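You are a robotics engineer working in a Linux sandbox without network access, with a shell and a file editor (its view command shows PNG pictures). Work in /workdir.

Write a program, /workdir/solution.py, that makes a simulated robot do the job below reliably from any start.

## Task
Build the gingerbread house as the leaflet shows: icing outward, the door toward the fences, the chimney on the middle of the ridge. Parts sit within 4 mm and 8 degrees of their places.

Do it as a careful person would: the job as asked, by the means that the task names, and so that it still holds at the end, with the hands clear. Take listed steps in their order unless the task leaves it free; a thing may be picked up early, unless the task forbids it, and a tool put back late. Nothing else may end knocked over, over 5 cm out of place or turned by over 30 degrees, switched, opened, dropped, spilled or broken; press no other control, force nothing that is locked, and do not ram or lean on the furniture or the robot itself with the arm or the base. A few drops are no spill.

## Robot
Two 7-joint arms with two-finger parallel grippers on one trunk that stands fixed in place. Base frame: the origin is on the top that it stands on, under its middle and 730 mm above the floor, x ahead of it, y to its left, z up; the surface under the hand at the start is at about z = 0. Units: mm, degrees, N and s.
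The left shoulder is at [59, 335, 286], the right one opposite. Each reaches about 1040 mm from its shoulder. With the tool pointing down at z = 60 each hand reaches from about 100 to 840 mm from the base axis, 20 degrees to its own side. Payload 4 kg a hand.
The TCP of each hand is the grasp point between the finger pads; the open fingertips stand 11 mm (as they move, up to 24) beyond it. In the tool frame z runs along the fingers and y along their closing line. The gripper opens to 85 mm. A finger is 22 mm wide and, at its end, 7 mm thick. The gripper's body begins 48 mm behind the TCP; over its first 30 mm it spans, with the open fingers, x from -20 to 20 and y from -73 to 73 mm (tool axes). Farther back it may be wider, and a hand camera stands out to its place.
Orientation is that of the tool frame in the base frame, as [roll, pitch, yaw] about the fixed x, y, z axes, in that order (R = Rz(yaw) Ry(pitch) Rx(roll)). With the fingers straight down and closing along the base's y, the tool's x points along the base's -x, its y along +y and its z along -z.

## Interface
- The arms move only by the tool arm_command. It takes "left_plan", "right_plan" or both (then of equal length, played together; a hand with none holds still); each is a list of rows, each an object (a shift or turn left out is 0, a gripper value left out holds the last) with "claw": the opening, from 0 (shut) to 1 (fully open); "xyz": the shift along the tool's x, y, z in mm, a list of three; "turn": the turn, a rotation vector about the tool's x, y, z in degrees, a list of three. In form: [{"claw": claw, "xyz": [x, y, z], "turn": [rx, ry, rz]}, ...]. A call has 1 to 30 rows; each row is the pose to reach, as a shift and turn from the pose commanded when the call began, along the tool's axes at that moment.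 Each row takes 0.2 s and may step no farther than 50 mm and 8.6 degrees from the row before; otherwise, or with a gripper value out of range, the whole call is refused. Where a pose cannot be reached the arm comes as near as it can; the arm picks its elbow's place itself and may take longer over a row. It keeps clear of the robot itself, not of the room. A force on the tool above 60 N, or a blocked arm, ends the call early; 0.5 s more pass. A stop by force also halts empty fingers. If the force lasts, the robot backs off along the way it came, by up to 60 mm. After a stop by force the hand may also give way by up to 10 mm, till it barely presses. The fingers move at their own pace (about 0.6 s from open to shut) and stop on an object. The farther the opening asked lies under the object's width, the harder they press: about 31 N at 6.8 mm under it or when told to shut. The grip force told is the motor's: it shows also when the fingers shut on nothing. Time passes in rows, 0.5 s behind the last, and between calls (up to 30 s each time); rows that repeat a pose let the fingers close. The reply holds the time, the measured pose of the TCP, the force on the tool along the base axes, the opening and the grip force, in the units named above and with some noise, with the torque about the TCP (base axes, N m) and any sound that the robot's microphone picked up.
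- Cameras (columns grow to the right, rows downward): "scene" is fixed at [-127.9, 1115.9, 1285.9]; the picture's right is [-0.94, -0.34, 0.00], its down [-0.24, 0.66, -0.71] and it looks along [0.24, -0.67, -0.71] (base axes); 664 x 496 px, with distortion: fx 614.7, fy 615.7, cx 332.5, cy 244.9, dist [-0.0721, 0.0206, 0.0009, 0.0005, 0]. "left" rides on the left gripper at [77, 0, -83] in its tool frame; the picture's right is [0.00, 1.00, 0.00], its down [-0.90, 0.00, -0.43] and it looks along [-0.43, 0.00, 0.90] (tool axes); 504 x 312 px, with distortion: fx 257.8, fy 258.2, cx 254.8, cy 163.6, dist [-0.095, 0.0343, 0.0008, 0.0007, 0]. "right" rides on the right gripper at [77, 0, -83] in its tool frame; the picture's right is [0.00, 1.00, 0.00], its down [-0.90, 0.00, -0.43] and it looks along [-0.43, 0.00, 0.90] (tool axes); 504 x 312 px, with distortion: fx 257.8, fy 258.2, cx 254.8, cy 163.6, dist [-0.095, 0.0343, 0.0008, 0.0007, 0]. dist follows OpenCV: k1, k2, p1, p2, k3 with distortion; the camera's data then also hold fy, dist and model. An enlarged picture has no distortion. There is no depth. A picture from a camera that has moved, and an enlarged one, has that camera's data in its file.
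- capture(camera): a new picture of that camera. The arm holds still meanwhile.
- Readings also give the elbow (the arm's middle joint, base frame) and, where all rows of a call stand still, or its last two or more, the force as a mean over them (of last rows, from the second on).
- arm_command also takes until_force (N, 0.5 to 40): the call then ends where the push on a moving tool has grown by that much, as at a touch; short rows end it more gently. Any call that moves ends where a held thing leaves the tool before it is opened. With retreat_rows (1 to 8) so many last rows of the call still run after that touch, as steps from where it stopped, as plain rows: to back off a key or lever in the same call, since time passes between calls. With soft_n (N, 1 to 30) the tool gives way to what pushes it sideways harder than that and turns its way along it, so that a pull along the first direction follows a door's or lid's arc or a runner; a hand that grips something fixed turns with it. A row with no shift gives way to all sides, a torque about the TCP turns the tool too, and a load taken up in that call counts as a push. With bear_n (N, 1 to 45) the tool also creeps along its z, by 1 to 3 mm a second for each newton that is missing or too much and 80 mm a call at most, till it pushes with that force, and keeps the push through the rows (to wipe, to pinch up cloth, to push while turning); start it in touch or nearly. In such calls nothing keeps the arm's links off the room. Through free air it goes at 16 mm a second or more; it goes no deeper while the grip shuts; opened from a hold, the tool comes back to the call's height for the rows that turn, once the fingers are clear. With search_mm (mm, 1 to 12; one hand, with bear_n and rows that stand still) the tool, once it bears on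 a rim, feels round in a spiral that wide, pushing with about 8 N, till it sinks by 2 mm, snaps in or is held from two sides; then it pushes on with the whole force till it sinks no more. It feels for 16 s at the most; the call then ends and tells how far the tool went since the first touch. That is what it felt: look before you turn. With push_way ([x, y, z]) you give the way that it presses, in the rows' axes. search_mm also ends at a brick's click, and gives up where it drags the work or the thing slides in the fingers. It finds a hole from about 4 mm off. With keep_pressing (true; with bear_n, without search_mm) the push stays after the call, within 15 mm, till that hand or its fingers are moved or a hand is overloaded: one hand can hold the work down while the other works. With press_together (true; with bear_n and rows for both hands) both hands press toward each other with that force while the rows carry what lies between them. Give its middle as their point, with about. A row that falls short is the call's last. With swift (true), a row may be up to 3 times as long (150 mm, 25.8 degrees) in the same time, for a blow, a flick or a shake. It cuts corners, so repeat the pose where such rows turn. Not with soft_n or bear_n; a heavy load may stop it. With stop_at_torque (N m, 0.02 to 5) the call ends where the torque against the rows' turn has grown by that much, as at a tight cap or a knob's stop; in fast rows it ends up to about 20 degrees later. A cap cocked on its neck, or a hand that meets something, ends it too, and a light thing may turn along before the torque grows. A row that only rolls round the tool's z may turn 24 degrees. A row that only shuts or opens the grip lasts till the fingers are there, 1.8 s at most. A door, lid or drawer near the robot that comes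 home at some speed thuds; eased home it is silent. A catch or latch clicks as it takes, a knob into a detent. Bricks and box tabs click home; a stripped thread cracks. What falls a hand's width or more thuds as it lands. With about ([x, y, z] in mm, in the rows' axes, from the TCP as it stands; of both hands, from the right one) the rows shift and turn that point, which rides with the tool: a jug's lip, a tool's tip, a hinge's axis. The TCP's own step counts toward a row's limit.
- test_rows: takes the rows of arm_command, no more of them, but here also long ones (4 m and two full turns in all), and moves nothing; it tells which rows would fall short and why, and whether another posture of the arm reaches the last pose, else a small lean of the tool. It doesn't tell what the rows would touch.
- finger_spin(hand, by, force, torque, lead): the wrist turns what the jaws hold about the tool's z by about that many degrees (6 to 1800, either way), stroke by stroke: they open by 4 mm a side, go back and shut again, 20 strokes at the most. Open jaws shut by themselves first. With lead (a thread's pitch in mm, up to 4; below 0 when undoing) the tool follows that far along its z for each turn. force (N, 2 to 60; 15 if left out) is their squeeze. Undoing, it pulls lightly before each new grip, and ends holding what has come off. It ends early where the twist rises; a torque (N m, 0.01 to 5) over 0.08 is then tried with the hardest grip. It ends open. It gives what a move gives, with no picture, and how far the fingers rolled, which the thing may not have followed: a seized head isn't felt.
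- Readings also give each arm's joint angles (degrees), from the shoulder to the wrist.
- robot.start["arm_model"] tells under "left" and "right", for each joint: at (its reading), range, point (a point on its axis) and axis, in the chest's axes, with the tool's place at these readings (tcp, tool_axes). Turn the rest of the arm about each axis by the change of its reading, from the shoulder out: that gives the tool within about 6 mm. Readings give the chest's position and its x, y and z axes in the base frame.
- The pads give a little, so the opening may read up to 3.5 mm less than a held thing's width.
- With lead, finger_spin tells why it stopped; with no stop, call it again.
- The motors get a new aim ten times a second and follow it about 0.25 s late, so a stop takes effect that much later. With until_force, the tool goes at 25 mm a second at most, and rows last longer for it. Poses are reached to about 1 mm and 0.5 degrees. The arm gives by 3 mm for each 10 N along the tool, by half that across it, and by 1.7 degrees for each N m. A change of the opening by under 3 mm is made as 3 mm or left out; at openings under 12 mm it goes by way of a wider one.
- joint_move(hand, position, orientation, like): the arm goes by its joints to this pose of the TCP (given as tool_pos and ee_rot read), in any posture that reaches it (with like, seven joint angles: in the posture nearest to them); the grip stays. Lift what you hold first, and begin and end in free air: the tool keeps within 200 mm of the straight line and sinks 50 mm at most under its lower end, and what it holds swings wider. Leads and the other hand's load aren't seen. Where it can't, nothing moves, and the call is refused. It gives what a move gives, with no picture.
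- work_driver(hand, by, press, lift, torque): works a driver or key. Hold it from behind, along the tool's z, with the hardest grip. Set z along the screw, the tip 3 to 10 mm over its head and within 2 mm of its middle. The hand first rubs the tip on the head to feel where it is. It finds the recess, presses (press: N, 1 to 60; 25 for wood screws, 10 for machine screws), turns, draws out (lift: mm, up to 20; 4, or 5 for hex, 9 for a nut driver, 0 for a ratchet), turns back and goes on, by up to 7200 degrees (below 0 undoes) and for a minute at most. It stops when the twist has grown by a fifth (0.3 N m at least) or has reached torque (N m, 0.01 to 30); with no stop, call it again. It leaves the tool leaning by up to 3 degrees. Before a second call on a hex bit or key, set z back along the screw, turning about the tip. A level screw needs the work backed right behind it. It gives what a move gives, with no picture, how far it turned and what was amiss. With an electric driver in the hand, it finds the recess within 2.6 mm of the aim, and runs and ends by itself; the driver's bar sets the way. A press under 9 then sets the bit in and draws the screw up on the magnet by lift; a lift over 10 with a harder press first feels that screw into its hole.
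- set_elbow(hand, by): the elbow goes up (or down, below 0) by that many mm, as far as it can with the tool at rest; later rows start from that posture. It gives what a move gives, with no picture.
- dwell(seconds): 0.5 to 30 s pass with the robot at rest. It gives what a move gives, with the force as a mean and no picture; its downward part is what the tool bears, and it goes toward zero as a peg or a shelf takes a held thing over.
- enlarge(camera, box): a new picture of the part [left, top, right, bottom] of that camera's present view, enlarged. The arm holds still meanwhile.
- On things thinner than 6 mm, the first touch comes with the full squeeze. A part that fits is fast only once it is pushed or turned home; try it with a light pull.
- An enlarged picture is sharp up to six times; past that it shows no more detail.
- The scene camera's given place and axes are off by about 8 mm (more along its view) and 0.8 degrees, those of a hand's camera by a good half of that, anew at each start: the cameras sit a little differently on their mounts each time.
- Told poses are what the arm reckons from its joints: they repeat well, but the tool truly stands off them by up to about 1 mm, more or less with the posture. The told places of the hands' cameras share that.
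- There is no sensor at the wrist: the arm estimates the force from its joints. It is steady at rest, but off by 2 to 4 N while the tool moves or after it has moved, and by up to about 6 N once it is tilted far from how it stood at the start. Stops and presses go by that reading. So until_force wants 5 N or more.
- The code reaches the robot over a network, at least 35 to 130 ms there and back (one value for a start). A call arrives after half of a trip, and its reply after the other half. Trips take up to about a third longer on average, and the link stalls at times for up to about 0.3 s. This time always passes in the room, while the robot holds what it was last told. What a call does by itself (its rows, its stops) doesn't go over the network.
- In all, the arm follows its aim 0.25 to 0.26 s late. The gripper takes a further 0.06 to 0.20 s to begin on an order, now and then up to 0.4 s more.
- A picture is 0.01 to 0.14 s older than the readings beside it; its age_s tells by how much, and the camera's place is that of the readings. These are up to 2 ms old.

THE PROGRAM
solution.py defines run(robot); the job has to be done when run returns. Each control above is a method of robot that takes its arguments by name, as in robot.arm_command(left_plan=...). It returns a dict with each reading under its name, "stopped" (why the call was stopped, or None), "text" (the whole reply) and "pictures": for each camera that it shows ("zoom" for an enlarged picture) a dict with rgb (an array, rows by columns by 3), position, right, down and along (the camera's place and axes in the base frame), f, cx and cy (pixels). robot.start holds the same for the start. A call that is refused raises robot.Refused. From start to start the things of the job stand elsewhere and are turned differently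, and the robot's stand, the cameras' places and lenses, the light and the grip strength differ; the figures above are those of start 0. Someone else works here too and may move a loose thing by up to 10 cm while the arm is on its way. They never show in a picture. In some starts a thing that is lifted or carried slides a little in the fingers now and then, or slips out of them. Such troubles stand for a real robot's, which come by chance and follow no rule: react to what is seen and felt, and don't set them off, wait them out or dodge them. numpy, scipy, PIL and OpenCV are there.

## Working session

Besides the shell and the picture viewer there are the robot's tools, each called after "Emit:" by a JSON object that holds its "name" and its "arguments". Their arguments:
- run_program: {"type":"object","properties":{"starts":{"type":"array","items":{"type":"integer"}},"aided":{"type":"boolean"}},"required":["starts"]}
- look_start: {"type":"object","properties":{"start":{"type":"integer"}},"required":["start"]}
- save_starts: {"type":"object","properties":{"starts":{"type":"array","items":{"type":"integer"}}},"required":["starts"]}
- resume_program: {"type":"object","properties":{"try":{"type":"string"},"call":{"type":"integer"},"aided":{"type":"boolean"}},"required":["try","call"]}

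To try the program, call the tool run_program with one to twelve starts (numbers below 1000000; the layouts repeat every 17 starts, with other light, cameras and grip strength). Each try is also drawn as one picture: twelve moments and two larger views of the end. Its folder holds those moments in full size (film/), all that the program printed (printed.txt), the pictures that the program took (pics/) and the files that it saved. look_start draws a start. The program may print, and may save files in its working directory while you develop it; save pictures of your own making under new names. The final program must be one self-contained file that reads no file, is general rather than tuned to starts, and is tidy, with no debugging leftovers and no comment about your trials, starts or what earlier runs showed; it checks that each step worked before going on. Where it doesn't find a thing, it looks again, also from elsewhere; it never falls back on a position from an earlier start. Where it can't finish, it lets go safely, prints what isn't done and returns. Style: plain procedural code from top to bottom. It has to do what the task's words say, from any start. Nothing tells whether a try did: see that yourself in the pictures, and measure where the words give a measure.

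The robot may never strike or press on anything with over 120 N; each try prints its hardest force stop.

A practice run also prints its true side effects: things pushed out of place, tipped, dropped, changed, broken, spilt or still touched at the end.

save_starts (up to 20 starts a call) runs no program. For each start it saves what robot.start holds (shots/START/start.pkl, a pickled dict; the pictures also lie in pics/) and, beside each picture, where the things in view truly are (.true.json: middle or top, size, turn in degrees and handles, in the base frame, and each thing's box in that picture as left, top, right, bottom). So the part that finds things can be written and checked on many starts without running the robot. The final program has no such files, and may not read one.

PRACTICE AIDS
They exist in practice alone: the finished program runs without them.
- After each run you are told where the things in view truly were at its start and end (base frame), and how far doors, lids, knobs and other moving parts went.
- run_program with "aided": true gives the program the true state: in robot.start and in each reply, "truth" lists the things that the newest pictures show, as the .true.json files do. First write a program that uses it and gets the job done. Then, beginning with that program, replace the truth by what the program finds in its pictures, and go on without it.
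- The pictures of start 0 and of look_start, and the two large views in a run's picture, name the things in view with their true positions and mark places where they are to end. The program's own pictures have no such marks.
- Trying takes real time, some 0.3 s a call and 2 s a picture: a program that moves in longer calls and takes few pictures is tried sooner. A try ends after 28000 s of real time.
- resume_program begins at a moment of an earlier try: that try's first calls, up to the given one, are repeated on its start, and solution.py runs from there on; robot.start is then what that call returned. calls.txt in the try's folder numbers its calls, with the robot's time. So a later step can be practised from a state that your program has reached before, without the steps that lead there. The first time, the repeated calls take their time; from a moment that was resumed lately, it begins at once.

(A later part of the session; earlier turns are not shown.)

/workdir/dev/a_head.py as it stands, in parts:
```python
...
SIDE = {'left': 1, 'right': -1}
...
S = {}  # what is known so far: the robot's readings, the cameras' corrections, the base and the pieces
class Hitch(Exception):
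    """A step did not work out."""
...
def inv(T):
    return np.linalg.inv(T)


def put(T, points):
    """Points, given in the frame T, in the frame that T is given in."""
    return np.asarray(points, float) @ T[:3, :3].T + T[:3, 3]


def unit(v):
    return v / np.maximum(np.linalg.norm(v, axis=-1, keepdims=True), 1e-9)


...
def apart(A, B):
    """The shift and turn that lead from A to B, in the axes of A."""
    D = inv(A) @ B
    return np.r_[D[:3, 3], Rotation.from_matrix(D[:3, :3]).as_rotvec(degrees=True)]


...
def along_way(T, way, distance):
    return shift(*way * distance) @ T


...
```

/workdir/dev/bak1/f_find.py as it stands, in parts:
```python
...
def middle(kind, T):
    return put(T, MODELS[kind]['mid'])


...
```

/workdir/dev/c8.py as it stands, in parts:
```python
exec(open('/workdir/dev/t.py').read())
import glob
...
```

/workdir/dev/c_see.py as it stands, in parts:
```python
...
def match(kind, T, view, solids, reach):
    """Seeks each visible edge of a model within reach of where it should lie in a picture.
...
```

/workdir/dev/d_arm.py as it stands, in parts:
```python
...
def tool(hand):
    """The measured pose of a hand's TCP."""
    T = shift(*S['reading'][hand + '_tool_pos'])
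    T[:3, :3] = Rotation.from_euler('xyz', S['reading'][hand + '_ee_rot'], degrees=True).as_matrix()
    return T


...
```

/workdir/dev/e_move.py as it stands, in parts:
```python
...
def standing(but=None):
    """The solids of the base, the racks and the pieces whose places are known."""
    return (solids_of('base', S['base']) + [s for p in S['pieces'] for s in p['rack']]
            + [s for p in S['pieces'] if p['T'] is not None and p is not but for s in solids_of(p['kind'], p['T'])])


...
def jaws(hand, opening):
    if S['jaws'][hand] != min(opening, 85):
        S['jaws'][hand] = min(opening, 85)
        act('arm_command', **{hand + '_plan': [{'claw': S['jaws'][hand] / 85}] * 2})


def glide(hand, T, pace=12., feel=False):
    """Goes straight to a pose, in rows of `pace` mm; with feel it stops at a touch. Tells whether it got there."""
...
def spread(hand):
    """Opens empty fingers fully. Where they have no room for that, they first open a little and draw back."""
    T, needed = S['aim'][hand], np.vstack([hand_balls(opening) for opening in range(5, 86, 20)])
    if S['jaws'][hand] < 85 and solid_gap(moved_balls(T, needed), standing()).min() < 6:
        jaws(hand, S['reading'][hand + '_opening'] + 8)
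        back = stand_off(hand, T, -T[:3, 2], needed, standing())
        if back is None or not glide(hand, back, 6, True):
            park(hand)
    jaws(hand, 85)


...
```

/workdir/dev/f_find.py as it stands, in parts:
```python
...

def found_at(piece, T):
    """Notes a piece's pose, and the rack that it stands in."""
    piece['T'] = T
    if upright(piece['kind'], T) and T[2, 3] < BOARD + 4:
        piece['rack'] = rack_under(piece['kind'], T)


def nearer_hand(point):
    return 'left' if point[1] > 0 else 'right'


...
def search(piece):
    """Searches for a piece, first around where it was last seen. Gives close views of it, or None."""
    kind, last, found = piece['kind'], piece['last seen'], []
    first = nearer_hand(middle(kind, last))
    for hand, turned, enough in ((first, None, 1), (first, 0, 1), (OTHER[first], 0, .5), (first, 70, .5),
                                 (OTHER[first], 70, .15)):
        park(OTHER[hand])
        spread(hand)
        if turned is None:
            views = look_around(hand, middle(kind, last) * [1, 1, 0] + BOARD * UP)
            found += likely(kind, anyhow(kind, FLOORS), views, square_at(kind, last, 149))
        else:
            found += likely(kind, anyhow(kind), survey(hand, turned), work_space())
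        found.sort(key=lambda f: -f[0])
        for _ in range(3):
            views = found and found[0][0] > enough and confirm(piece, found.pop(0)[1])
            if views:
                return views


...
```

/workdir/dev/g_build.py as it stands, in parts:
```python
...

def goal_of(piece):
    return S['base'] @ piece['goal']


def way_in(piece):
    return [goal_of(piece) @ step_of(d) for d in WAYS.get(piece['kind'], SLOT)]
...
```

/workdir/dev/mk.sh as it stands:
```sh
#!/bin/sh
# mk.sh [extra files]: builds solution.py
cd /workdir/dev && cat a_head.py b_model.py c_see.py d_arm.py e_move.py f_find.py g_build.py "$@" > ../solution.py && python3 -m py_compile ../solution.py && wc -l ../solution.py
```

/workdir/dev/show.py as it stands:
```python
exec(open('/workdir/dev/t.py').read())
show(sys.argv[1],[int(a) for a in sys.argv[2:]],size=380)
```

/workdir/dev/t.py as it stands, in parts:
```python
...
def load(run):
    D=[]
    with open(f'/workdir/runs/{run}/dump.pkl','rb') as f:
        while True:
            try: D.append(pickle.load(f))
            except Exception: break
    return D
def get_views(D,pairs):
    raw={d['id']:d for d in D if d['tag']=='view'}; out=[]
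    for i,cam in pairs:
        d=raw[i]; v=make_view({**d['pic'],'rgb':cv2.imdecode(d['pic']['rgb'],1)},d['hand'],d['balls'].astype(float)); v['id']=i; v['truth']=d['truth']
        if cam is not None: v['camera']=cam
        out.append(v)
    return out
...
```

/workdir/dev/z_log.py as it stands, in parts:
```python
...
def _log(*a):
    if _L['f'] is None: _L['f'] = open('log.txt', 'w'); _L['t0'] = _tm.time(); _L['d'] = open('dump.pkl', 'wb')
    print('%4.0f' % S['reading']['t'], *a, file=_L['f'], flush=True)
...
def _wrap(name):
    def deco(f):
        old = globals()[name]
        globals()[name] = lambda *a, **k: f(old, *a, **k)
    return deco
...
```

```bash
cd /workdir && python3 - <<'E'
def sub(f,a,b,n=1):
    s=open('dev/'+f).read(); assert s.count(a)==n,(f,a,s.count(a)); open('dev/'+f,'w').write(s.replace(a,b))
sub('e_move.py',"standing()).min() < 6:","standing()).min() < 10:")
sub('f_find.py','''    kind, last, found = piece['kind'], piece['last seen'], []
    first = nearer_hand(middle(kind, last))
''','''    kind, last, goal = piece['kind'], piece['last seen'], goal_of(piece)
    first = nearer_hand(middle(kind, last))
    found = [(np.inf, goal)] if np.linalg.norm(middle(kind, last) - middle(kind, goal)) < 40 else []
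''')
sub('f_find.py','''    """Searches for a piece, first around where it was last seen. Gives close views of it, or None."""''','''    """Searches for a piece, first where it may have dropped to when last seen. Gives close views of it, or None."""''')
sub('g_build.py','''def goal_of(piece):
    return S['base'] @ piece['goal']


''','')
sub('f_find.py','''def found_at(piece, T):''','''def goal_of(piece):
    return S['base'] @ piece['goal']


def found_at(piece, T):''')
E
cat > dev/z_slip.py <<'E'

# ---- development: provoked slips while a piece is set down
_D = {'done': set(), 'rng': None}
def _lose(hand, piece, where):
    _log('  PROVOKE', where, piece['name'], apart(goal_of(piece), piece['T']))
    del S['held'][hand]; jaws(hand, piece['width'] + 3); S['robot'].dwell(seconds=1)
    S['aim'] = {h: tool(h) for h in SIDE}
    spread(hand)
    piece['last seen'], piece['T'] = piece['T'], None
    raise Hitch('dropped on purpose')
@_wrap('sink')
def _(old, hand, piece, above, goal):
    if _D['rng'] is None: _D['rng'] = np.random.default_rng(int(abs(S['mount']['left'][0]) * 1e6))
    if piece['name'] not in _D['done']:
        _D['done'].add(piece['name'])
        if _D['rng'].random() < .75:
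            h = np.linalg.norm(above[:3, 3] - goal[:3, 3])
            glide(hand, along_way(S['aim'][hand], unit(above[:3, 3] - goal[:3, 3]), -h * _D['rng'].uniform(.25 * (h > 10), .7)), 2, True)
            _lose(hand, piece, 'sink')
    return old(hand, piece, above, goal)
E
dev/mk.sh z_log.py z_slip.py; python3 dev/shadow.py
```

```text
1982 ../solution.py
twice {'_', 'Hitch'}
shadow model {'_'}
shadow make_view {'_'}
shadow settle {'_'}
shadow fit {'_'}
shadow uncovered {'_'}
shadow sweep {'_'}
shadow room_gap {'_'}
shadow route {'_'}
shadow go_look {'_'}
shadow find_base {'_'}
shadow likely {'_'}
shadow square_at {'_'}
shadow guesses {'_'}
shadow search {'_'}
shadow take_stock {'_'}
shadow meeting {'_'}
shadow squeeze {'_'}
shadow line_up {'_'}
shadow run {'_'}
unused {'_'}
```

Emit:
{"name": "run_program", "arguments": {"starts": [4009,197,192,3026], "aided": true}}

```text
start 4009: the program ran to its end; ended at 1369 s after 842 calls; force stops 0; side effects: none; picture: runs/052_start4009/film.png
truly, at the start (base frame, mm): door gable middle [420.0, 290.0, 76.0], turned -90.0 degrees; window gable middle [422.0, -250.0, 76.0], turned -90.0 degrees; gingerbread wall middle [362.0, 280.0, 49.0], turned -90.0 degrees; gingerbread wall middle [362.0, -240.0, 49.0], turned -90.0 degrees; gingerbread fir middle [307.0, 340.0, 53.0], turned -90.0 degrees; gingerbread fir middle [307.0, -300.0, 53.0], turned -90.0 degrees; gingerbread fence middle [307.0, 230.0, 32.0], turned -90.0 degrees; gingerbread fence middle [307.0, -190.0, 32.0], turned -90.0 degrees; gingerbread roof middle [221.0, 323.0, 25.0], turned -172.0 degrees; gingerbread roof middle [201.0, -249.0, 25.0], turned 106.0 degrees; gingerbread chimney middle [368.0, 409.0, 36.0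], turned -64.0 degrees; candy lamp middle [217.0, -335.0, 50.0], turned -90.0 degrees; red t-shirt middle [619.0, -267.0, 31.0], its own corners (two of the hem, then the upper outer ends) [[596.0, -296.0, 1.0], [604.0, -233.0, 1.0], [595.0, -180.0, 4.0], [657.0, -306.0, 1.0]], the middle of its top edge [631.0, -246.0, 58.0], 19% lying open; gingerbread leaflet middle [580.0, 10.0, 133.0], turned -88.0 degrees; folded blue t-shirt middle [602.0, -495.0, 31.0], turned -85.0 degrees; slotted base middle [282.0, 20.0, 23.0], turned -90.0 degrees
truly, at the end (base frame, mm): door gable middle [265.0, 19.0, 84.0], turned -90.0 degrees; window gable middle [370.0, 19.0, 84.0], turned 90.0 degrees; gingerbread wall middle [318.0, -37.0, 57.0], turned 0.0 degrees; gingerbread fir middle [232.0, 118.0, 61.0], turned -90.0 degrees; gingerbread fir middle [232.0, -78.0, 61.0], turned -91.0 degrees; gingerbread fence middle [195.0, 76.0, 40.0], turned -90.0 degrees; gingerbread fence middle [195.0, -35.0, 40.0], turned 90.0 degrees; gingerbread roof middle [317.0, 63.0, 127.0], turned 90.0 degrees; gingerbread roof middle [317.0, -25.0, 127.0], turned 90.0 degrees; gingerbread chimney middle [317.0, 19.0, 170.0], turned -90.0 degrees; candy lamp middle [229.0, 60.0, 58.0], turned 83.0 degrees; spider plant middle [540.0, 686.0, 376.0], turned -90.0 degrees
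truly, parts that move: top right linen drawer slides from 0 (shut) to 304 (open) mm: 0 at the start, 0 to 0 on the way, 0 at the end
door gable: dropped on purpose
window gable: dropped on purpose
left wall: it does not go in
left wall: it does not go in
right wall: dropped on purpose
left roof: dropped on purpose
right roof: dropped on purpose
chimney: dropped on purpose
left fir: dropped on purpose
right fir: dropped on purpose
right fence: it has turned too far in the fingers
right fence: there is no way to set it down
right fence: dropped on purpose
The house is built.

start 197: the program ran to its end; ended at 1056 s after 618 calls; force stops 0; side effects: none; picture: runs/052_start197/film.png
truly, at the start (base frame, mm): door gable middle [470.0, 240.0, 76.0], turned -90.0 degrees; window gable middle [472.0, -300.0, 76.0], turned -90.0 degrees; gingerbread wall middle [412.0, 230.0, 49.0], turned -90.0 degrees; gingerbread wall middle [412.0, -290.0, 49.0], turned -90.0 degrees; gingerbread fir middle [357.0, 290.0, 53.0], turned -90.0 degrees; gingerbread fir middle [357.0, -350.0, 53.0], turned -90.0 degrees; gingerbread fence middle [357.0, 180.0, 32.0], turned -90.0 degrees; gingerbread fence middle [357.0, -240.0, 32.0], turned -90.0 degrees; gingerbread roof middle [198.0, -254.0, 23.0], turned -22.0 degrees; gingerbread chimney middle [172.0, 368.0, 17.0], turned -20.0 degrees; candy lamp middle [267.0, -385.0, 50.0], turned -90.0 degrees; gingerbread leaflet middle [654.0, 37.0, 133.0], turned -93.0 degrees; slotted base middle [332.0, -30.0, 23.0], turned -90.0 degrees; pastry board middle [357.0, -30.0, 13.0], turned -90.0 degrees; red t-shirt middle [669.0, -317.0, 31.0], its own corners (two of the hem, then the upper outer ends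) [[646.0, -346.0, 1.0], [654.0, -283.0, 1.0], [645.0, -230.0, 1.0], [707.0, -356.0, 1.0]], the middle of its top edge [681.0, -295.0, 58.0], 20% lying open
truly, at the end (base frame, mm): door gable middle [315.0, -30.0, 84.0], turned -90.0 degrees; window gable middle [418.0, -29.0, 84.0], turned 90.0 degrees; gingerbread wall middle [367.0, 26.0, 57.0], turned 180.0 degrees; gingerbread wall middle [367.0, -86.0, 57.0], turned 0.0 degrees; gingerbread fir middle [282.0, 68.0, 61.0], turned -90.0 degrees; gingerbread fir middle [282.0, -128.0, 61.0], turned -90.0 degrees; gingerbread fence middle [245.0, 24.0, 40.0], turned -90.0 degrees; gingerbread fence middle [245.0, -85.0, 40.0], turned -90.0 degrees; gingerbread roof middle [366.0, 15.0, 127.0], turned -90.0 degrees; gingerbread roof middle [368.0, -74.0, 127.0], turned 90.0 degrees; gingerbread chimney middle [367.0, -29.0, 170.0], turned -90.0 degrees; candy lamp middle [279.0, 10.0, 58.0], turned 22.0 degrees; spider plant middle [590.0, 636.0, 376.0], turned -90.0 degrees
truly, parts that move: top right linen drawer slides from 0 (shut) to 304 (open) mm: 0 at the start, 0 to 0 on the way, 0 at the end
left wall: dropped on purpose
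left roof: dropped on purpose
right roof: dropped on purpose
chimney: dropped on purpose
left fir: dropped on purpose
right fir: dropped on purpose
lamp: dropped on purpose
left fence: dropped on purpose
The house is built.

start 192: the program ran to its end; ended at 1142 s after 636 calls; force stops 0; side effects: none; picture: runs/052_start192/film.png
truly, at the start (base frame, mm): door gable middle [420.0, 240.0, 76.0], turned -90.0 degrees; window gable middle [422.0, -300.0, 76.0], turned -90.0 degrees; gingerbread wall middle [362.0, 230.0, 49.0], turned -90.0 degrees; gingerbread wall middle [362.0, -290.0, 49.0], turned -90.0 degrees; gingerbread fir middle [307.0, 290.0, 53.0], turned -90.0 degrees; gingerbread fir middle [307.0, -350.0, 53.0], turned -90.0 degrees; gingerbread fence middle [307.0, 180.0, 32.0], turned -90.0 degrees; gingerbread fence middle [307.0, -240.0, 32.0], turned -90.0 degrees; gingerbread roof middle [162.0, 184.0, 25.0], turned 9.0 degrees; gingerbread roof middle [217.0, -265.0, 25.0], turned 0.0 degrees; gingerbread chimney middle [132.0, 284.0, 17.0], turned -135.0 degrees; candy lamp middle [217.0, -385.0, 50.0], turned -90.0 degrees; gingerbread leaflet middle [596.0, 60.0, 133.0], turned -91.0 degrees; slotted base middle [282.0, -30.0, 23.0], turned -90.0 degrees; pastry board middle [307.0, -30.0, 13.0], turned -90.0 degrees; red t-shirt middle [619.0, -317.0, 31.0], its own corners (two of the hem, then the upper outer ends) [[596.0, -346.0, 1.0], [604.0, -283.0, 1.0], [595.0, -230.0, 1.0], [657.0, -356.0, 1.0]], the middle of its top edge [631.0, -295.0, 58.0], 20% lying open
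truly, at the end (base frame, mm): door gable middle [263.0, -29.0, 84.0], turned -90.0 degrees; window gable middle [367.0, -30.0, 84.0], turned 90.0 degrees; gingerbread wall middle [316.0, -87.0, 57.0], turned 0.0 degrees; gingerbread fir middle [232.0, 68.0, 61.0], turned -90.0 degrees; gingerbread fir middle [232.0, -128.0, 61.0], turned -90.0 degrees; gingerbread fence middle [195.0, 24.0, 40.0], turned -90.0 degrees; gingerbread fence middle [195.0, -85.0, 40.0], turned -90.0 degrees; gingerbread roof middle [317.0, 14.0, 127.0], turned -90.0 degrees; gingerbread roof middle [318.0, -74.0, 127.0], turned 90.0 degrees; gingerbread chimney middle [317.0, -30.0, 170.0], turned 90.0 degrees; candy lamp middle [229.0, 10.0, 58.0], turned 27.0 degrees; spider plant middle [540.0, 636.0, 376.0], turned -90.0 degrees
truly, parts that move: top right linen drawer slides from 0 (shut) to 304 (open) mm: 0 at the start, 0 to 0 on the way, 0 at the end
door gable: dropped on purpose
window gable: dropped on purpose
left wall: dropped on purpose
right wall: dropped on purpose
left roof: dropped on purpose
right roof: dropped on purpose
chimney: dropped on purpose
lamp: dropped on purpose
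left fence: dropped on purpose
right fence: dropped on purpose
The house is built.

start 3026: the program ran to its end; ended at 1064 s after 600 calls; force stops 0; side effects: none; picture: runs/052_start3026/film.png
truly, at the start (base frame, mm): door gable middle [470.0, 240.0, 76.0], turned -90.0 degrees; window gable middle [472.0, -300.0, 76.0], turned -90.0 degrees; gingerbread wall middle [412.0, 230.0, 49.0], turned -90.0 degrees; gingerbread wall middle [412.0, -290.0, 49.0], turned -90.0 degrees; gingerbread fir middle [357.0, 290.0, 53.0], turned -90.0 degrees; gingerbread fir middle [357.0, -350.0, 53.0], turned -90.0 degrees; gingerbread fence middle [357.0, 180.0, 32.0], turned -90.0 degrees; gingerbread fence middle [357.0, -240.0, 32.0], turned -90.0 degrees; gingerbread roof middle [220.0, 216.0, 25.0], turned 135.0 degrees; gingerbread roof middle [220.0, -282.0, 25.0], turned -8.0 degrees; gingerbread chimney middle [181.0, 346.0, 17.0], turned 172.0 degrees; candy lamp middle [267.0, -385.0, 50.0], turned -90.0 degrees; gingerbread leaflet middle [640.0, 44.0, 133.0], turned -97.0 degrees; slotted base middle [332.0, -30.0, 23.0], turned -90.0 degrees; red t-shirt middle [669.0, -317.0, 31.0], its own corners (two of the hem, then the upper outer ends) [[646.0, -346.0, 1.0], [654.0, -283.0, 1.0], [645.0, -230.0, 1.0], [707.0, -356.0, 1.0]], the middle of its top edge [681.0, -295.0, 58.0], 20% lying open; pastry board middle [357.0, -30.0, 13.0], turned -90.0 degrees
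truly, at the end (base frame, mm): door gable middle [315.0, -30.0, 84.0], turned -90.0 degrees; window gable middle [417.0, -30.0, 84.0], turned 90.0 degrees; gingerbread wall middle [368.0, 27.0, 57.0], turned 180.0 degrees; gingerbread wall middle [367.0, -87.0, 57.0], turned 0.0 degrees; gingerbread fir middle [282.0, 68.0, 61.0], turned -91.0 degrees; gingerbread fir middle [282.0, -127.0, 61.0], turned -90.0 degrees; gingerbread fence middle [245.0, 24.0, 40.0], turned -90.0 degrees; gingerbread fence middle [245.0, -84.0, 40.0], turned -90.0 degrees; gingerbread roof middle [366.0, 14.0, 127.0], turned 90.0 degrees; gingerbread roof middle [368.0, -74.0, 127.0], turned -90.0 degrees; gingerbread chimney middle [367.0, -30.0, 170.0], turned 90.0 degrees; candy lamp middle [279.0, 10.0, 58.0], turned 23.0 degrees; spider plant middle [590.0, 636.0, 376.0], turned -90.0 degrees
truly, parts that move: top right linen drawer slides from 0 (shut) to 304 (open) mm: 0 at the start, 0 to 0 on the way, 0 at the end
window gable: dropped on purpose
left wall: dropped on purpose
right wall: dropped on purpose
right roof: dropped on purpose
left fir: dropped on purpose
lamp: dropped on purpose
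left fence: dropped on purpose
right fence: dropped on purpose
The house is built.
```

```bash
cd /workdir && f=runs/052_start4009/log.txt; grep calibrate runs/052*/log.txt | cut -c6-200; grep -E "PROVOKE|sits|HITCH|#|sink|==" $f | sed -E 's/ +/ /g; s/ yaw -?[0-9]+//; s/v\[[0-9, ]+\] n[0-9]+ //; s/moved \[[^]]*\] //' | cut -c1-150 | head -52; grep -E "sits door" runs/052_start192/log.txt | cut -c1-200
```

```text
052_start192/log.txt:  31 calibrate right 0.98 [ -0.1  -3.3 -11.7   0.2  -0.2   0.2] [281.9 -30.2  34.1  -0.   -0.    0. ] true [282, -30, 23] yaw -90 tilt 0 err [-0.1 -0.2  0.1]
052_start192/log.txt:  75 calibrate left 0.99 [ 2.8  4.5 -5.7 -0.3  0.2 -0.3] [282.3 -29.9  34.   -0.   -0.   -0.1] true [282, -30, 23] yaw -90 tilt 0 err [ 0.3  0.1 -0. ]
052_start197/log.txt:  25 calibrate right 1.00 [-1.7  2.6  2.1 -0.2 -0.2  0.4] [331.4 -30.8  34.   -0.    0.   -0.1] true [332, -30, 23] yaw -90 tilt 0 err [-0.6 -0.8  0. ]
052_start197/log.txt:  66 calibrate left 1.00 [ -2.1   1.  -11.5   0.   -0.5  -0.1] [331.3 -29.7  34.2   0.   -0.   -0.1] true [332, -30, 23] yaw -90 tilt 0 err [-0.7  0.3  0.2]
052_start3026/log.txt:  25 calibrate right 0.99 [-2.1  0.9 -2.3 -0.6 -0.  -0. ] [331.8 -30.   34.    0.   -0.   -0.2] true [332, -30, 23] yaw -90 tilt 0 err [-0.2 -0.  -0. ]
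052_start3026/log.txt:  66 calibrate left 1.00 [ 2.9  2.6 -2.1  0.2  0.2  0.3] [332.6 -30.1  33.9   0.   -0.   -0.1] true [332, -30, 23] yaw -90 tilt 0 err [ 0.6 -0.1 -0.1]
052_start4009/log.txt:  30 calibrate right 1.00 [ 0.9 -3.   3.2 -0.1 -0.2  0.2] [280.3  19.3  34.4  -0.    0.   -0.2] true [282, 20, 23] yaw -90 tilt 0 err [-1.7 -0.7  0.4]
052_start4009/log.txt:  74 calibrate left 1.00 [ 2.2 -2.6 -4.8 -0.2  0.1 -0.1] [282.   19.7  34.   -0.   -0.   -0.2] true [282, 20, 23] yaw -90 tilt 0 err [-0.  -0.3  0. ]
 94 == door gable call 49 real 118
 161 PROVOKE sink door gable [0.2 0.3 8.5 0. 0.1 0.2]
 170 HITCH dropped on purpose
 188 sits door gable True [1.1 0.3] sure 0.86 true [266, 20, 84] tilt 0 err [ 0.8 -0.4 -0.7]
 188 == window gable call 100 real 209
 239 PROVOKE sink window gable [ 0.4 0.2 11.2 -0. -0.2 0.1]
 248 HITCH dropped on purpose
 268 sits window gable True [0.8 0.3] sure 0.88 true [367, 19, 84] tilt 0 err [-1.1 -0.4 -0. ]
 268 == left wall call 142 real 292
 318 sink left wall False [-0. -0.1 14.6 0. 0.4 -0.2] 3.9
 322 sink left wall False [ 0.2 0. 14.3 0.1 0.7 -0.3] 3.8
 326 HITCH it does not go in
 349 HITCH it does not go in
 375 sink left wall True [ 0. 0.5 -0.3 0.1 -0.1 0. ] 3.4
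 435 sink left wall False [-0.4 2.4 12.4 0.2 0.6 -0.3] 2.5
 442 sink left wall False [ 0.9 -0.2 11.5 -0. -1. 0.1] 2.7
 449 sink left wall False [-1.4 1.3 5.8 0.7 -0.7 -0.6] 2.5
 458 sink left wall True [-0.1 -0.4 3.2 -0.1 0. 0. ] 2.3
 463 sits left wall True [2.3 0.3] sure 0.97 true [317, 76, 57] tilt 0 err [-1.2 -0. 1.9]
 463 == right wall call 329 real 531
 514 PROVOKE sink right wall [-0.3 -0. 9.1 -0.4 0.3 -0.1]
 522 HITCH dropped on purpose
 545 sits right wall True [1.6 1.1] sure 0.83 true [318, -37, 57] tilt 0 err [-0.5 0. -0.5]
 545 == inspect call 377
 579 sits door gable False [3.3 4. ] sure 0.71 true [262, 20, 84] tilt 4 err [ 0.8 -0.1 -0.4]
 579 sits window gable True [2.6 2.7] sure 0.86 true [370, 19, 84] tilt 3 err [-1.3 -0.2 -0.3]
 579 sits left wall True [0.6 0.6] sure 0.81 true [317, 76, 57] tilt 0 err [-1.2 -0.4 -0.3]
 579 sits right wall True [1.7 0.8] sure 0.79 true [318, -37, 57] tilt 0 err [-0.3 0.2 -0.5]
 579 == door gable call 390 real 626
 592 sits door gable False [3.4 3.8] sure 0.78 true [262, 20, 84] tilt 4 err [ 0.6 -0.4 -0.4]
 625 sink door gable True [ 0.5 0.7 -0. 0.3 -0.3 -0.2] 3.1
 631 sits door gable True [0.5 0.5] sure 0.92 true [266, 19, 84] tilt 0 err [ 0.4 0.9 -0.1]
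 631 == inspect call 427
 658 sits door gable True [0.9 0.1] sure 0.78 true [266, 19, 84] tilt 0 err [ 0.7 0.3 -0.5]
 658 sits window gable True [2.8 3. ] sure 0.88 true [370, 19, 84] tilt 3 err [-1.1 -0.2 -0.3]
 658 sits left wall True [0.6 0.7] sure 0.79 true [317, 76, 57] tilt 0 err [-0.7 -0.6 -0.4]
 658 sits right wall True [1.5 0.9] sure 0.80 true [318, -37, 57] tilt 0 err [-0.6 0.4 -0.4]
 658 == left roof call 439 real 697
 700 PROVOKE sink left roof [-1.7 -0.1 1.6 0.1 -0.1 0.2]
 708 HITCH dropped on purpose
 728 sits left roof True [0.6 0.2] sure 0.85 true [317, 63, 127] tilt 40 err [-0.2 -0.3 0.7]
 728 == right roof call 481 real 761
 767 PROVOKE sink right roof [-2.1 -0.5 1.9 -0.1 -0.2 -0.2]
 774 HITCH dropped on purpose
 798 sits right roof True [0.5 0.1] sure 0.81 true [317, -25, 127] tilt 40 err [-0.9 0.5 1.1]
 798 == chimney call 523 real 825
 840 PROVOKE sink chimney [ 0.1 0. 5.7 -0.5 -0. 0.3]
 848 HITCH dropped on purpose
 867 sits chimney True [1. 1.] sure 0.82 true [317, 19, 170] tilt 1 err [-0.5 -0.2 -0.4]
 867 == left fir call 562 real 886
 909 PROVOKE sink left fir [ 0.3 0. 7.9 0.3 0.4 -0. ]
 917 HITCH dropped on purpose
 196   sits door gable False [3.4 2.8] v[42, 43] n1 sure 0.85 moved [-0.4  0.1 -1.4  0.   0.3 -0.1] true [268, -31, 84] yaw -90 tilt 3 err [ 2.2  0.5 -0.9]
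 231   sits door gable True [1.1 0.2] v[58, 59] n1 sure 0.90 moved [ 0.6  0.5 -0.7  0.   0.2  0.1] true [266, -29, 84] yaw -90 tilt 0 err [ 1.2 -0.1 -0.7]
 490   sits door gable True [2.4 2.8] v[110, 111, 112, 113] n1 sure 0.72 moved [ 0.4 -0.1  0.2  0.1 -2.6  0.1] true [263, -29, 84] yaw -90 tilt 3 err [ 1.7 -0.3 -0.6]
1135   sits door gable True [2.3 2.1] v[234, 235, 236, 237] n1 sure 0.65 moved [-0.7  0.3  0.2  0.1  0.7 -0.1] true [263, -29, 84] yaw -90 tilt 2 err [ 1.8 -0.2 -0.4]
```

```bash
cd /workdir && f=runs/052_start4009/log.txt; awk '$1>=268 && $1<=463' $f | sed -E 's/ +/ /g; s/n[0-9]+ sure//; s/moved \[[^]]*\] //' | cut -c1-150 | grep -v still | head -70
```

```text
 268 confirm True v[56, 57]  0.88 true [367, 19, 84] yaw 90 tilt 0 err [-0.3 0. 0.2]
 268 sits window gable True [0.8 0.3] v[56, 57]  0.88 true [367, 19, 84] yaw 90 tilt 0 err [-1.1 -0.4 -0. ]
 268 == left wall call 142 real 292
 279 confirm True v[58, 59]  0.85 true [362, 280, 49] yaw -90 tilt 0 err [ 0.2 -0.1 -0.1]
 279 grip left w 7 lean 0 yaw 90
 295 squeeze True 7 aside -0.0>-0.1 6.2:6.7/3.4
 304 held v[62, 63]  0.78 | goal [ -1. 2.1 129.6 0.1 0.5 24.6] true [317, 76, 184] yaw -155 tilt 0 err [1.4 0.7 2.3]
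 311 held v[64, 65]  0.78 | goal [-0.6 -0.4 19.9 0.1 0.5 25. ] true [315, 75, 74] yaw -155 tilt 0 err [0.9 1.2 2.5]
 311 lined True [-0.7 -0.1 -0.1 0.2 0.4 -0. ]
 314 held v[66, 67]  0.89 | goal [-0.9 -2.3 16. -0.3 0.7 0.5] true [315, 76, 72] yaw -180 tilt 1 err [-0.8 0.5 0.7]
 315 held v[68, 69]  0.93 | goal [-0.8 -0.7 17.3 0.1 0.8 -0. ] true [316, 76, 75] yaw 180 tilt 1 err [-0.5 0.3 -1. ]
 316 held v[70, 71]  0.89 | goal [-0.2 0.1 17.7 0.3 0.6 -0.1] true [317, 75, 75] yaw 180 tilt 2 err [-0.7 0.8 -0.7]
 316 lined True [-0.2 0.1 -0.3 0.3 0.6 -0.1]
 318 held v[72, 73]  0.83 | goal [-0. -0.1 14.6 0. 0.4 -0.2] true [317, 75, 70] yaw 180 tilt 2 err [-0.8 0.7 1.3]
 318 sink left wall False [-0. -0.1 14.6 0. 0.4 -0.2] 3.9
 319 held v[74, 75]  0.99 | goal [ 0.3 -0.7 20.1 -0.2 -0.1 -0. ] true [317, 75, 77] yaw 180 tilt 2 err [-1.3 0.7 -0.2]
 320 held v[76, 77]  0.92 | goal [ 0.5 -0.1 17.1 -0. 0.3 -0.2] true [317, 75, 74] yaw 180 tilt 2 err [-0.8 0.3 -0.3]
 320 lined True [-0.5 -0.1 -0.9 -0. 0.3 -0.2]
 322 held v[78, 79]  0.84 | goal [ 0.2 0. 14.3 0.1 0.7 -0.3] true [317, 74, 70] yaw 180 tilt 2 err [-0.7 1.3 0.9]
 322 sink left wall False [ 0.2 0. 14.3 0.1 0.7 -0.3] 3.8
 323 held v[80, 81]  0.98 | goal [-1.4 -0.3 17.5 0. 1.6 -0.2] true [317, 75, 76] yaw 180 tilt 2 err [-1. 1.4 -1.8]
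 324 held v[82, 83]  0.92 | goal [-0.8 0.3 19.4 -0.1 -0.2 -0.3] true [317, 76, 77] yaw 180 tilt 3 err [-0.3 1. -1. ]
 325 held v[84, 85]  0.85 | goal [-1.3 3.5 20.5 -0.3 0.2 -0.1] true [317, 76, 76] yaw 180 tilt 3 err [3. 1.1 1.1]
 326 held v[86, 87]  0.80 | goal [-0.1 -2.4 16.1 0.1 -0.4 -0.1] true [315, 75, 73] yaw 180 tilt 3 err [-1.2 1.4 -0.2]
 326 lined False [ 0.9 -2.4 -1.9 0.1 -0.4 -0.1]
 326 HITCH it does not go in
 336 held v[88, 89]  0.88 | goal [ -2. 3. 130.6 1.6 0.7 25.3] true [317, 75, 186] yaw -155 tilt 2 err [1.5 2.4 1.3]
 344 held v[90, 91]  0.84 | goal [ 0.2 0.2 19.1 0.8 0.2 24.8] true [315, 73, 74] yaw -155 tilt 2 err [1.1 2.6 1.7]
 344 lined True [ 0.2 0.2 -0.9 0.8 0. -0.2]
 346 held v[92, 93]  0.87 | goal [ 1.2 -2.6 14.7 -0.4 -0.6 0.3] true [315, 74, 73] yaw -180 tilt 3 err [-1. 1.2 -1.6]
 347 held v[94, 95]  0.92 | goal [ 0.5 3.5 21.6 0.6 -0.7 -0.2] true [317, 75, 76] yaw 180 tilt 3 err [2.5 0.9 2.2]
 349 held v[96, 97]  0.86 | goal [ 1. -2.6 14.4 0.1 -0.2 -0.2] true [314, 74, 73] yaw 180 tilt 2 err [-0.3 1.1 -2. ]
 349 lined False [ 1. -2.6 -3.6 0.1 -0.2 -0.2]
 349 HITCH it does not go in
 368 held v[98, 99]  0.90 | goal [-206. 46.8 35.7 2.9 0.4 89.7] true [363, 281, 92] yaw -90 tilt 3 err [-0.3 -0.5 0.2]
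 371 held v[100, 101]  0.91 | goal [-204.5 45.3 9.7 0.3 0.2 90. ] true [362, 280, 66] yaw -90 tilt 0 err [0.2 0.1 0.3]
 371 lined True [-0.4 0.3 -0.3 0.2 0.2 0.1]
 373 held v[102, 103]  0.89 | goal [-204.6 45.6 2. 0.6 -0. 90.1] true [363, 280, 59] yaw -90 tilt 0 err [-0.8 0.2 -0.5]
 375 held v[104, 105]  0.89 | goal [-204.7 45.7 -7.8 0.5 -0.1 90. ] true [363, 280, 49] yaw -90 tilt 0 err [-0.6 0.4 -0.3]
 375 sink left wall True [ 0. 0.5 -0.3 0.1 -0.1 0. ] 3.4
 377 let go left 6.7/3.4 85.1/0.1 > 18.5/0.0 85.1/0.1
 396 confirm True v[106, 107]  0.85 true [362, 280, 49] yaw -90 tilt 0 err [ 0.8 0.2 -0.7]
 396 grip left w 7 lean 0 yaw 90
 413 squeeze True 7 aside -0.0>0.2 6.2:7.0/0.4 6.0:6.7/1.7 6.0:6.7/2.7
 422 held v[110, 111]  0.99 | goal [ -0.6 -0.8 129.1 -0.6 0.5 24.7] true [316, 76, 185] yaw -156 tilt 1 err [0.1 0.4 0.7]
 429 held v[112, 113]  0.98 | goal [-0. -0.5 19. 0.3 0.5 24.6] true [316, 76, 76] yaw -156 tilt 1 err [-0.3 -0.4 -0.4]
 429 lined True [-0.3 -0.5 -1. 0.4 0.4 -0.4]
 431 held v[114, 115]  0.91 | goal [ 2.3 1.6 17.4 0.5 -1.4 -0.3] true [317, 76, 75] yaw 180 tilt 1 err [ 0.6 -1.5 -1. ]
 432 held v[116, 117]  0.95 | goal [-1.5 -1.8 18.8 -0.7 1.2 -0.1] true [316, 77, 76] yaw 180 tilt 1 err [-1. -0.3 -0.6]
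 433 held v[118, 119]  0.73 | goal [-0.2 0.9 17.9 0.4 0.4 -0.2] true [317, 76, 75] yaw 180 tilt 0 err [ 0. -0.1 -0.4]
 433 lined True [-0.2 0.9 -0.1 0.4 0.4 -0.2]
 435 held v[120, 121]  0.91 | goal [-0.4 2.4 12.4 0.2 0.6 -0.3] true [317, 76, 66] yaw 180 tilt 0 err [ 1.6 -0.1 3.1]
 435 sink left wall False [-0.4 2.4 12.4 0.2 0.6 -0.3] 2.5
 437 held v[122, 123]  0.78 | goal [-1. 1.9 20.8 0.1 1. -0.1] true [317, 76, 75] yaw 180 tilt 0 err [1.1 0.3 2.5]
 438 held v[124, 125]  0.97 | goal [ 0.7 -2.4 17.8 -0.1 0.1 0.1] true [315, 75, 72] yaw 180 tilt 1 err [-1. 0.2 2.5]
 439 held v[126, 127]  0.96 | goal [ 1.7 1.5 15.1 -0.1 -0.5 -0. ] true [318, 75, 72] yaw 180 tilt 1 err [-0.1 -0.4 -0.2]
 440 held v[128, 129]  0.95 | goal [ 2.1 -1.4 20.5 -0.3 -0.8 0.2] true [316, 75, 75] yaw 180 tilt 1 err [-0.9 -0.6 2.1]
 440 lined True [ 1.1 -1.4 2.5 -0.3 -0.8 0.2]
 442 held v[130, 131]  0.80 | goal [ 0.9 -0.2 11.5 -0. -1. 0.1] true [316, 76, 64] yaw 180 tilt 1 err [ 0.1 -0.3 4.2]
 442 sink left wall False [ 0.9 -0.2 11.5 -0. -1. 0.1] 2.7
 444 held v[132, 133]  0.91 | goal [ 1.7 1.1 19.5 0.1 -1. -0.1] true [317, 75, 74] yaw 180 tilt 1 err [ 0.4 -0. 2.1]
 445 held v[134, 135]  0.83 | goal [-1.6 -1.6 16. 0.2 0.1 -0.1] true [315, 77, 72] yaw 180 tilt 1 err [-0.4 0.5 0.7]
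 446 held v[136, 137]  0.96 | goal [-1.3 -0.4 17.2 0.2 -0.1 -0.2] true [317, 77, 74] yaw 180 tilt 1 err [-1.1 0.3 -0.1]
 446 lined True [-0.3 -0.4 -0.8 0.2 -0.1 -0.2]
 447 held v[138, 139]  0.96 | goal [-1. -0.5 9.5 0. -0.3 -0. ] true [317, 77, 66] yaw 180 tilt 1 err [-1.2 0.1 0.2]
 449 held v[140, 141]  0.75 | goal [-1.4 1.3 5.8 0.7 -0.7 -0.6] true [317, 77, 58] yaw 180 tilt 2 err [0.2 0.9 4.4]
 449 sink left wall False [-1.4 1.3 5.8 0.7 -0.7 -0.6] 2.5
 451 held v[142, 143]  0.81 | goal [-1.4 1.9 20.1 0.4 -0.2 -0.3] true [317, 77, 74] yaw 180 tilt 1 err [1. 0.5 2.8]
 452 held v[144, 145]  0.96 | goal [ 1.4 -1.2 15.7 -0.2 -0.6 0. ] true [316, 75, 72] yaw 180 tilt 1 err [-0.7 -0.1 0.3]
 453 held v[146, 147]  0.85 | goal [-0.2 2.7 18. 0.4 -0.1 -0.1] true [319, 76, 75] yaw 180 tilt 1 err [-0.2 0.3 -0.3]
```

```bash
cd /workdir && python3 dev/show.py 052_start4009 72 84 120 136
```

```text
(no output)
```

View /tmp/m.png

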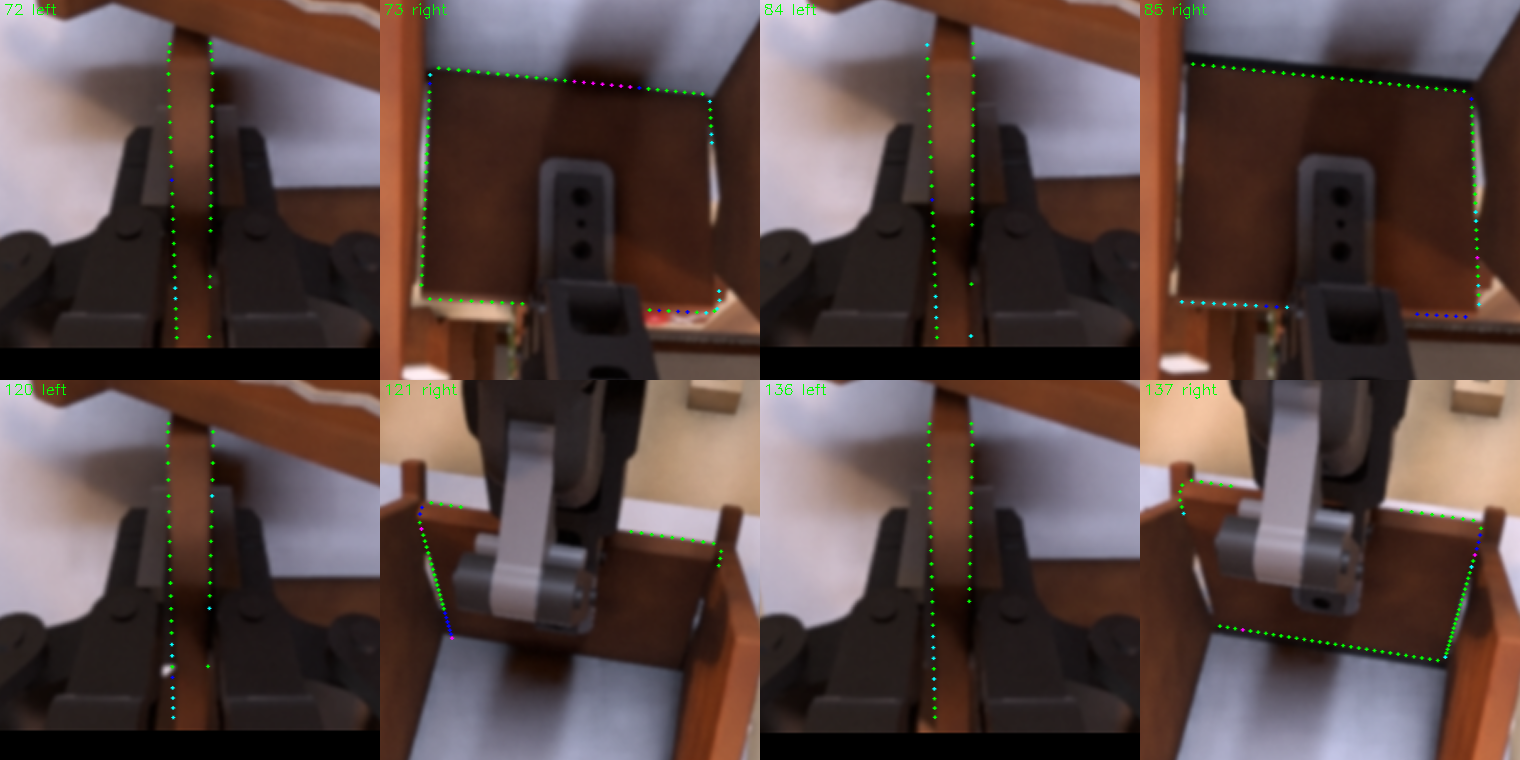

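```bash
cd /workdir && cat > dev/c9.py <<'E'
exec(open('/workdir/dev/t.py').read())
np.set_printoptions(precision=1)
run=sys.argv[1]; D=load(run); lo,hi=int(sys.argv[2]),int(sys.argv[3])
for d in D:
    if d['tag']=='fit' and lo<=d['views'][0][0]<=hi and d['about'] is not None:
        S.update(d['state']); V=get_views(D,[(i,None) for i,_ in d['views']]); p=middle(d['kind'],d['T']); s='%d'%V[0]['id']
        for v,(i,cam) in zip(V,d['views']):
            corr=cam@inv(v['camera']); v['camera']=cam
            rows=match('base',S['base'],v,standing()[1:],1.5)
            s+=' | %s %s n%d'%(v['hand'][0],put(corr,p)-p,len(rows))
        tr=[t for t in V[-1]['truth'] if t['name'].endswith(d['kind'])]; t=min(tr,key=lambda t:np.linalg.norm(p-t['centre']))
        print(s,'err',p-t['centre'],'%.2f'%d['sure'])
E
python3 dev/c9.py 052_start4009 62 160
```

```text
62 | l [-0.7 -0.1 -0.2] n275 | r [ 0.8  0.2 -0.1] n0 err [1.4 0.7 2.3] 0.78
64 | l [-0.6 -0.  -0.2] n184 | r [ 1.8  0.2 -0.1] n85 err [0.9 1.2 2.5] 0.78
66 | l [-0.9 -0.3 -0.1] n136 | r [-0.5 -1.5 -1.8] n82 err [-0.8  0.4  0.7] 0.89
68 | l [-0.9 -0.4 -0. ] n135 | r [-0.5 -1.6 -2. ] n83 err [-0.5  0.3 -1. ] 0.93
70 | l [-0.7 -0.2 -0.1] n137 | r [-0.4 -1.6 -2. ] n84 err [-0.7  0.8 -0.7] 0.89
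72 | l [-0.9 -0.3 -0.2] n128 | r [-0.5 -0.1 -1.3] n85 err [-0.8  0.7  1.3] 0.83
74 | l [-0.9 -0.3 -0.1] n138 | r [-0.7 -1.6 -2. ] n107 err [-1.3  0.8 -0.2] 0.99
76 | l [-0.8 -0.4 -0.1] n133 | r [-0.6 -1.6 -2. ] n84 err [-0.8  0.3 -0.3] 0.92
78 | l [-0.8 -0.3 -0. ] n126 | r [-0.5 -0.8 -1.5] n85 err [-0.7  1.3  0.9] 0.84
80 | l [-0.9 -0.2 -0.3] n135 | r [-0.5 -1.6 -1.9] n108 err [-1.   1.4 -1.8] 0.98
82 | l [-0.9 -0.5 -0.1] n133 | r [-0.6 -1.7 -1.9] n104 err [-0.3  0.9 -1. ] 0.92
84 | l [-0.7 -0.3 -0.3] n132 | r [1.8 0.3 0.1] n101 err [3.  1.  1.1] 0.85
86 | l [-0.8 -0.4 -0.1] n136 | r [-0.7 -1.5 -1.9] n108 err [-1.2  1.3 -0.2] 0.80
88 | l [-0.6 -0.1 -0.3] n292 | r [ 0.8  0.2 -0.1] n0 err [1.5 2.4 1.3] 0.88
90 | l [-0.9 -0.1 -0.2] n187 | r [1.7 0.3 0. ] n82 err [1.1 2.5 1.7] 0.84
92 | l [-0.9 -0.1 -0.2] n129 | r [-0.7 -1.2 -1.7] n83 err [-1.   1.2 -1.6] 0.87
94 | l [-0.8 -0.4 -0.3] n131 | r [ 1.6  0.2 -0.1] n77 err [2.5 0.9 2.2] 0.92
96 | l [-0.8 -0.3 -0.2] n128 | r [-0.7 -1.5 -1.8] n84 err [-0.3  1.1 -2. ] 0.86
98 | l [-0.5 -0.2 -0.1] n15 | r [ 0.8  0.2 -0.1] n0 err [-0.3 -0.5  0.2] 0.90
100 | l [-0.7 -0.1 -0.2] n10 | r [ 0.8  0.2 -0.1] n0 err [0.2 0.1 0.3] 0.91
102 | l [-0.8 -0.2  0.1] n0 | r [ 0.8  0.2 -0.1] n0 err [-0.8  0.2 -0.5] 0.89
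104 | l [-0.8 -0.2  0.1] n0 | r [ 0.8  0.2 -0.1] n0 err [-0.6  0.4 -0.3] 0.89
110 | l [-0.9 -0.2 -0.3] n280 | r [-1.  -1.8 -2. ] n344 err [0.1 0.4 0.7] 0.99
112 | l [-0.8 -0.3 -0.1] n180 | r [-1.1 -2.3 -2.2] n174 err [-0.3 -0.4 -0.4] 0.98
114 | l [-0.9 -0.3 -0.2] n135 | r [-1.1 -2.2 -2.2] n177 err [ 0.6 -1.4 -1. ] 0.91
116 | l [-0.7 -0.3 -0.2] n135 | r [-1.1 -2.3 -2.2] n176 err [-1.  -0.3 -0.6] 0.95
118 | l [-0.9 -0.3 -0.2] n134 | r [-1.1 -2.2 -2.2] n177 err [ 0.  -0.1 -0.4] 0.73
120 | l [-0.9 -0.4 -0.2] n125 | r [-0.9 -0.2 -1.5] n175 err [ 1.6 -0.1  3.1] 0.91
122 | l [-1.  -0.3 -0.1] n136 | r [-1.  -0.3 -1.7] n173 err [1.1 0.3 2.5] 0.78
124 | l [-0.8 -0.7 -0.2] n138 | r [-1.  -0.3 -1.7] n175 err [-1.   0.2  2.5] 0.97
126 | l [-0.9 -0.3 -0.1] n130 | r [-1.1 -2.2 -2.2] n177 err [-0.1 -0.4 -0.2] 0.96
128 | l [-0.9 -0.4  0.2] n139 | r [-1.  -0.5 -1.8] n175 err [-0.9 -0.6  2.1] 0.95
130 | l [-0.9 -0.3 -0.1] n124 | r [0.4 0.1 0.1] n152 err [ 0.1 -0.3  4.2] 0.80
132 | l [-0.9 -0.2 -0.1] n138 | r [-1.  -0.6 -1.8] n176 err [ 0.4 -0.   2.1] 0.91
134 | l [-0.9 -0.3 -0.2] n135 | r [-1.1 -1.8 -2.1] n173 err [-0.4  0.5  0.7] 0.83
136 | l [-0.8 -0.3 -0.1] n136 | r [-1.1 -2.3 -2.2] n174 err [-1.1  0.3 -0.1] 0.96
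138 | l [-0.9 -0.3 -0.2] n129 | r [-1.1 -2.2 -2.2] n175 err [-1.2  0.1  0.2] 0.96
140 | l [-1.  -0.3 -0.1] n118 | r [0.5 0.2 0.3] n173 err [0.2 0.9 4.4] 0.75
142 | l [-0.8 -0.5 -0.2] n137 | r [-0.9 -0.2 -1.6] n163 err [1.  0.5 2.8] 0.81
144 | l [-0.9 -0.1 -0.3] n134 | r [-1.1 -2.2 -2.2] n175 err [-0.7 -0.1  0.3] 0.96
146 | l [-1.  -0.1 -0.1] n133 | r [-1.1 -2.2 -2.2] n176 err [-0.2  0.3 -0.3] 0.85
148 | l [-0.7 -0.3 -0.1] n135 | r [-1.1 -2.2 -2.2] n175 err [-1.1  0.4  0.1] 0.78
150 | l [-1.  -0.3 -0.2] n127 | r [-1.1 -1.2 -2. ] n176 err [-1.1  0.2  1.1] 0.91
152 | l [-1.1 -0.2 -0.1] n116 | r [-0.9 -0.1 -1.6] n172 err [-1.   0.1  2.9] 0.94
160 | l [-1.1 -0.1  0.1] n41 | r [ 0.7 -0.2 -0.4] n316 err [-1.6 -0.3  0.8] 0.93
```

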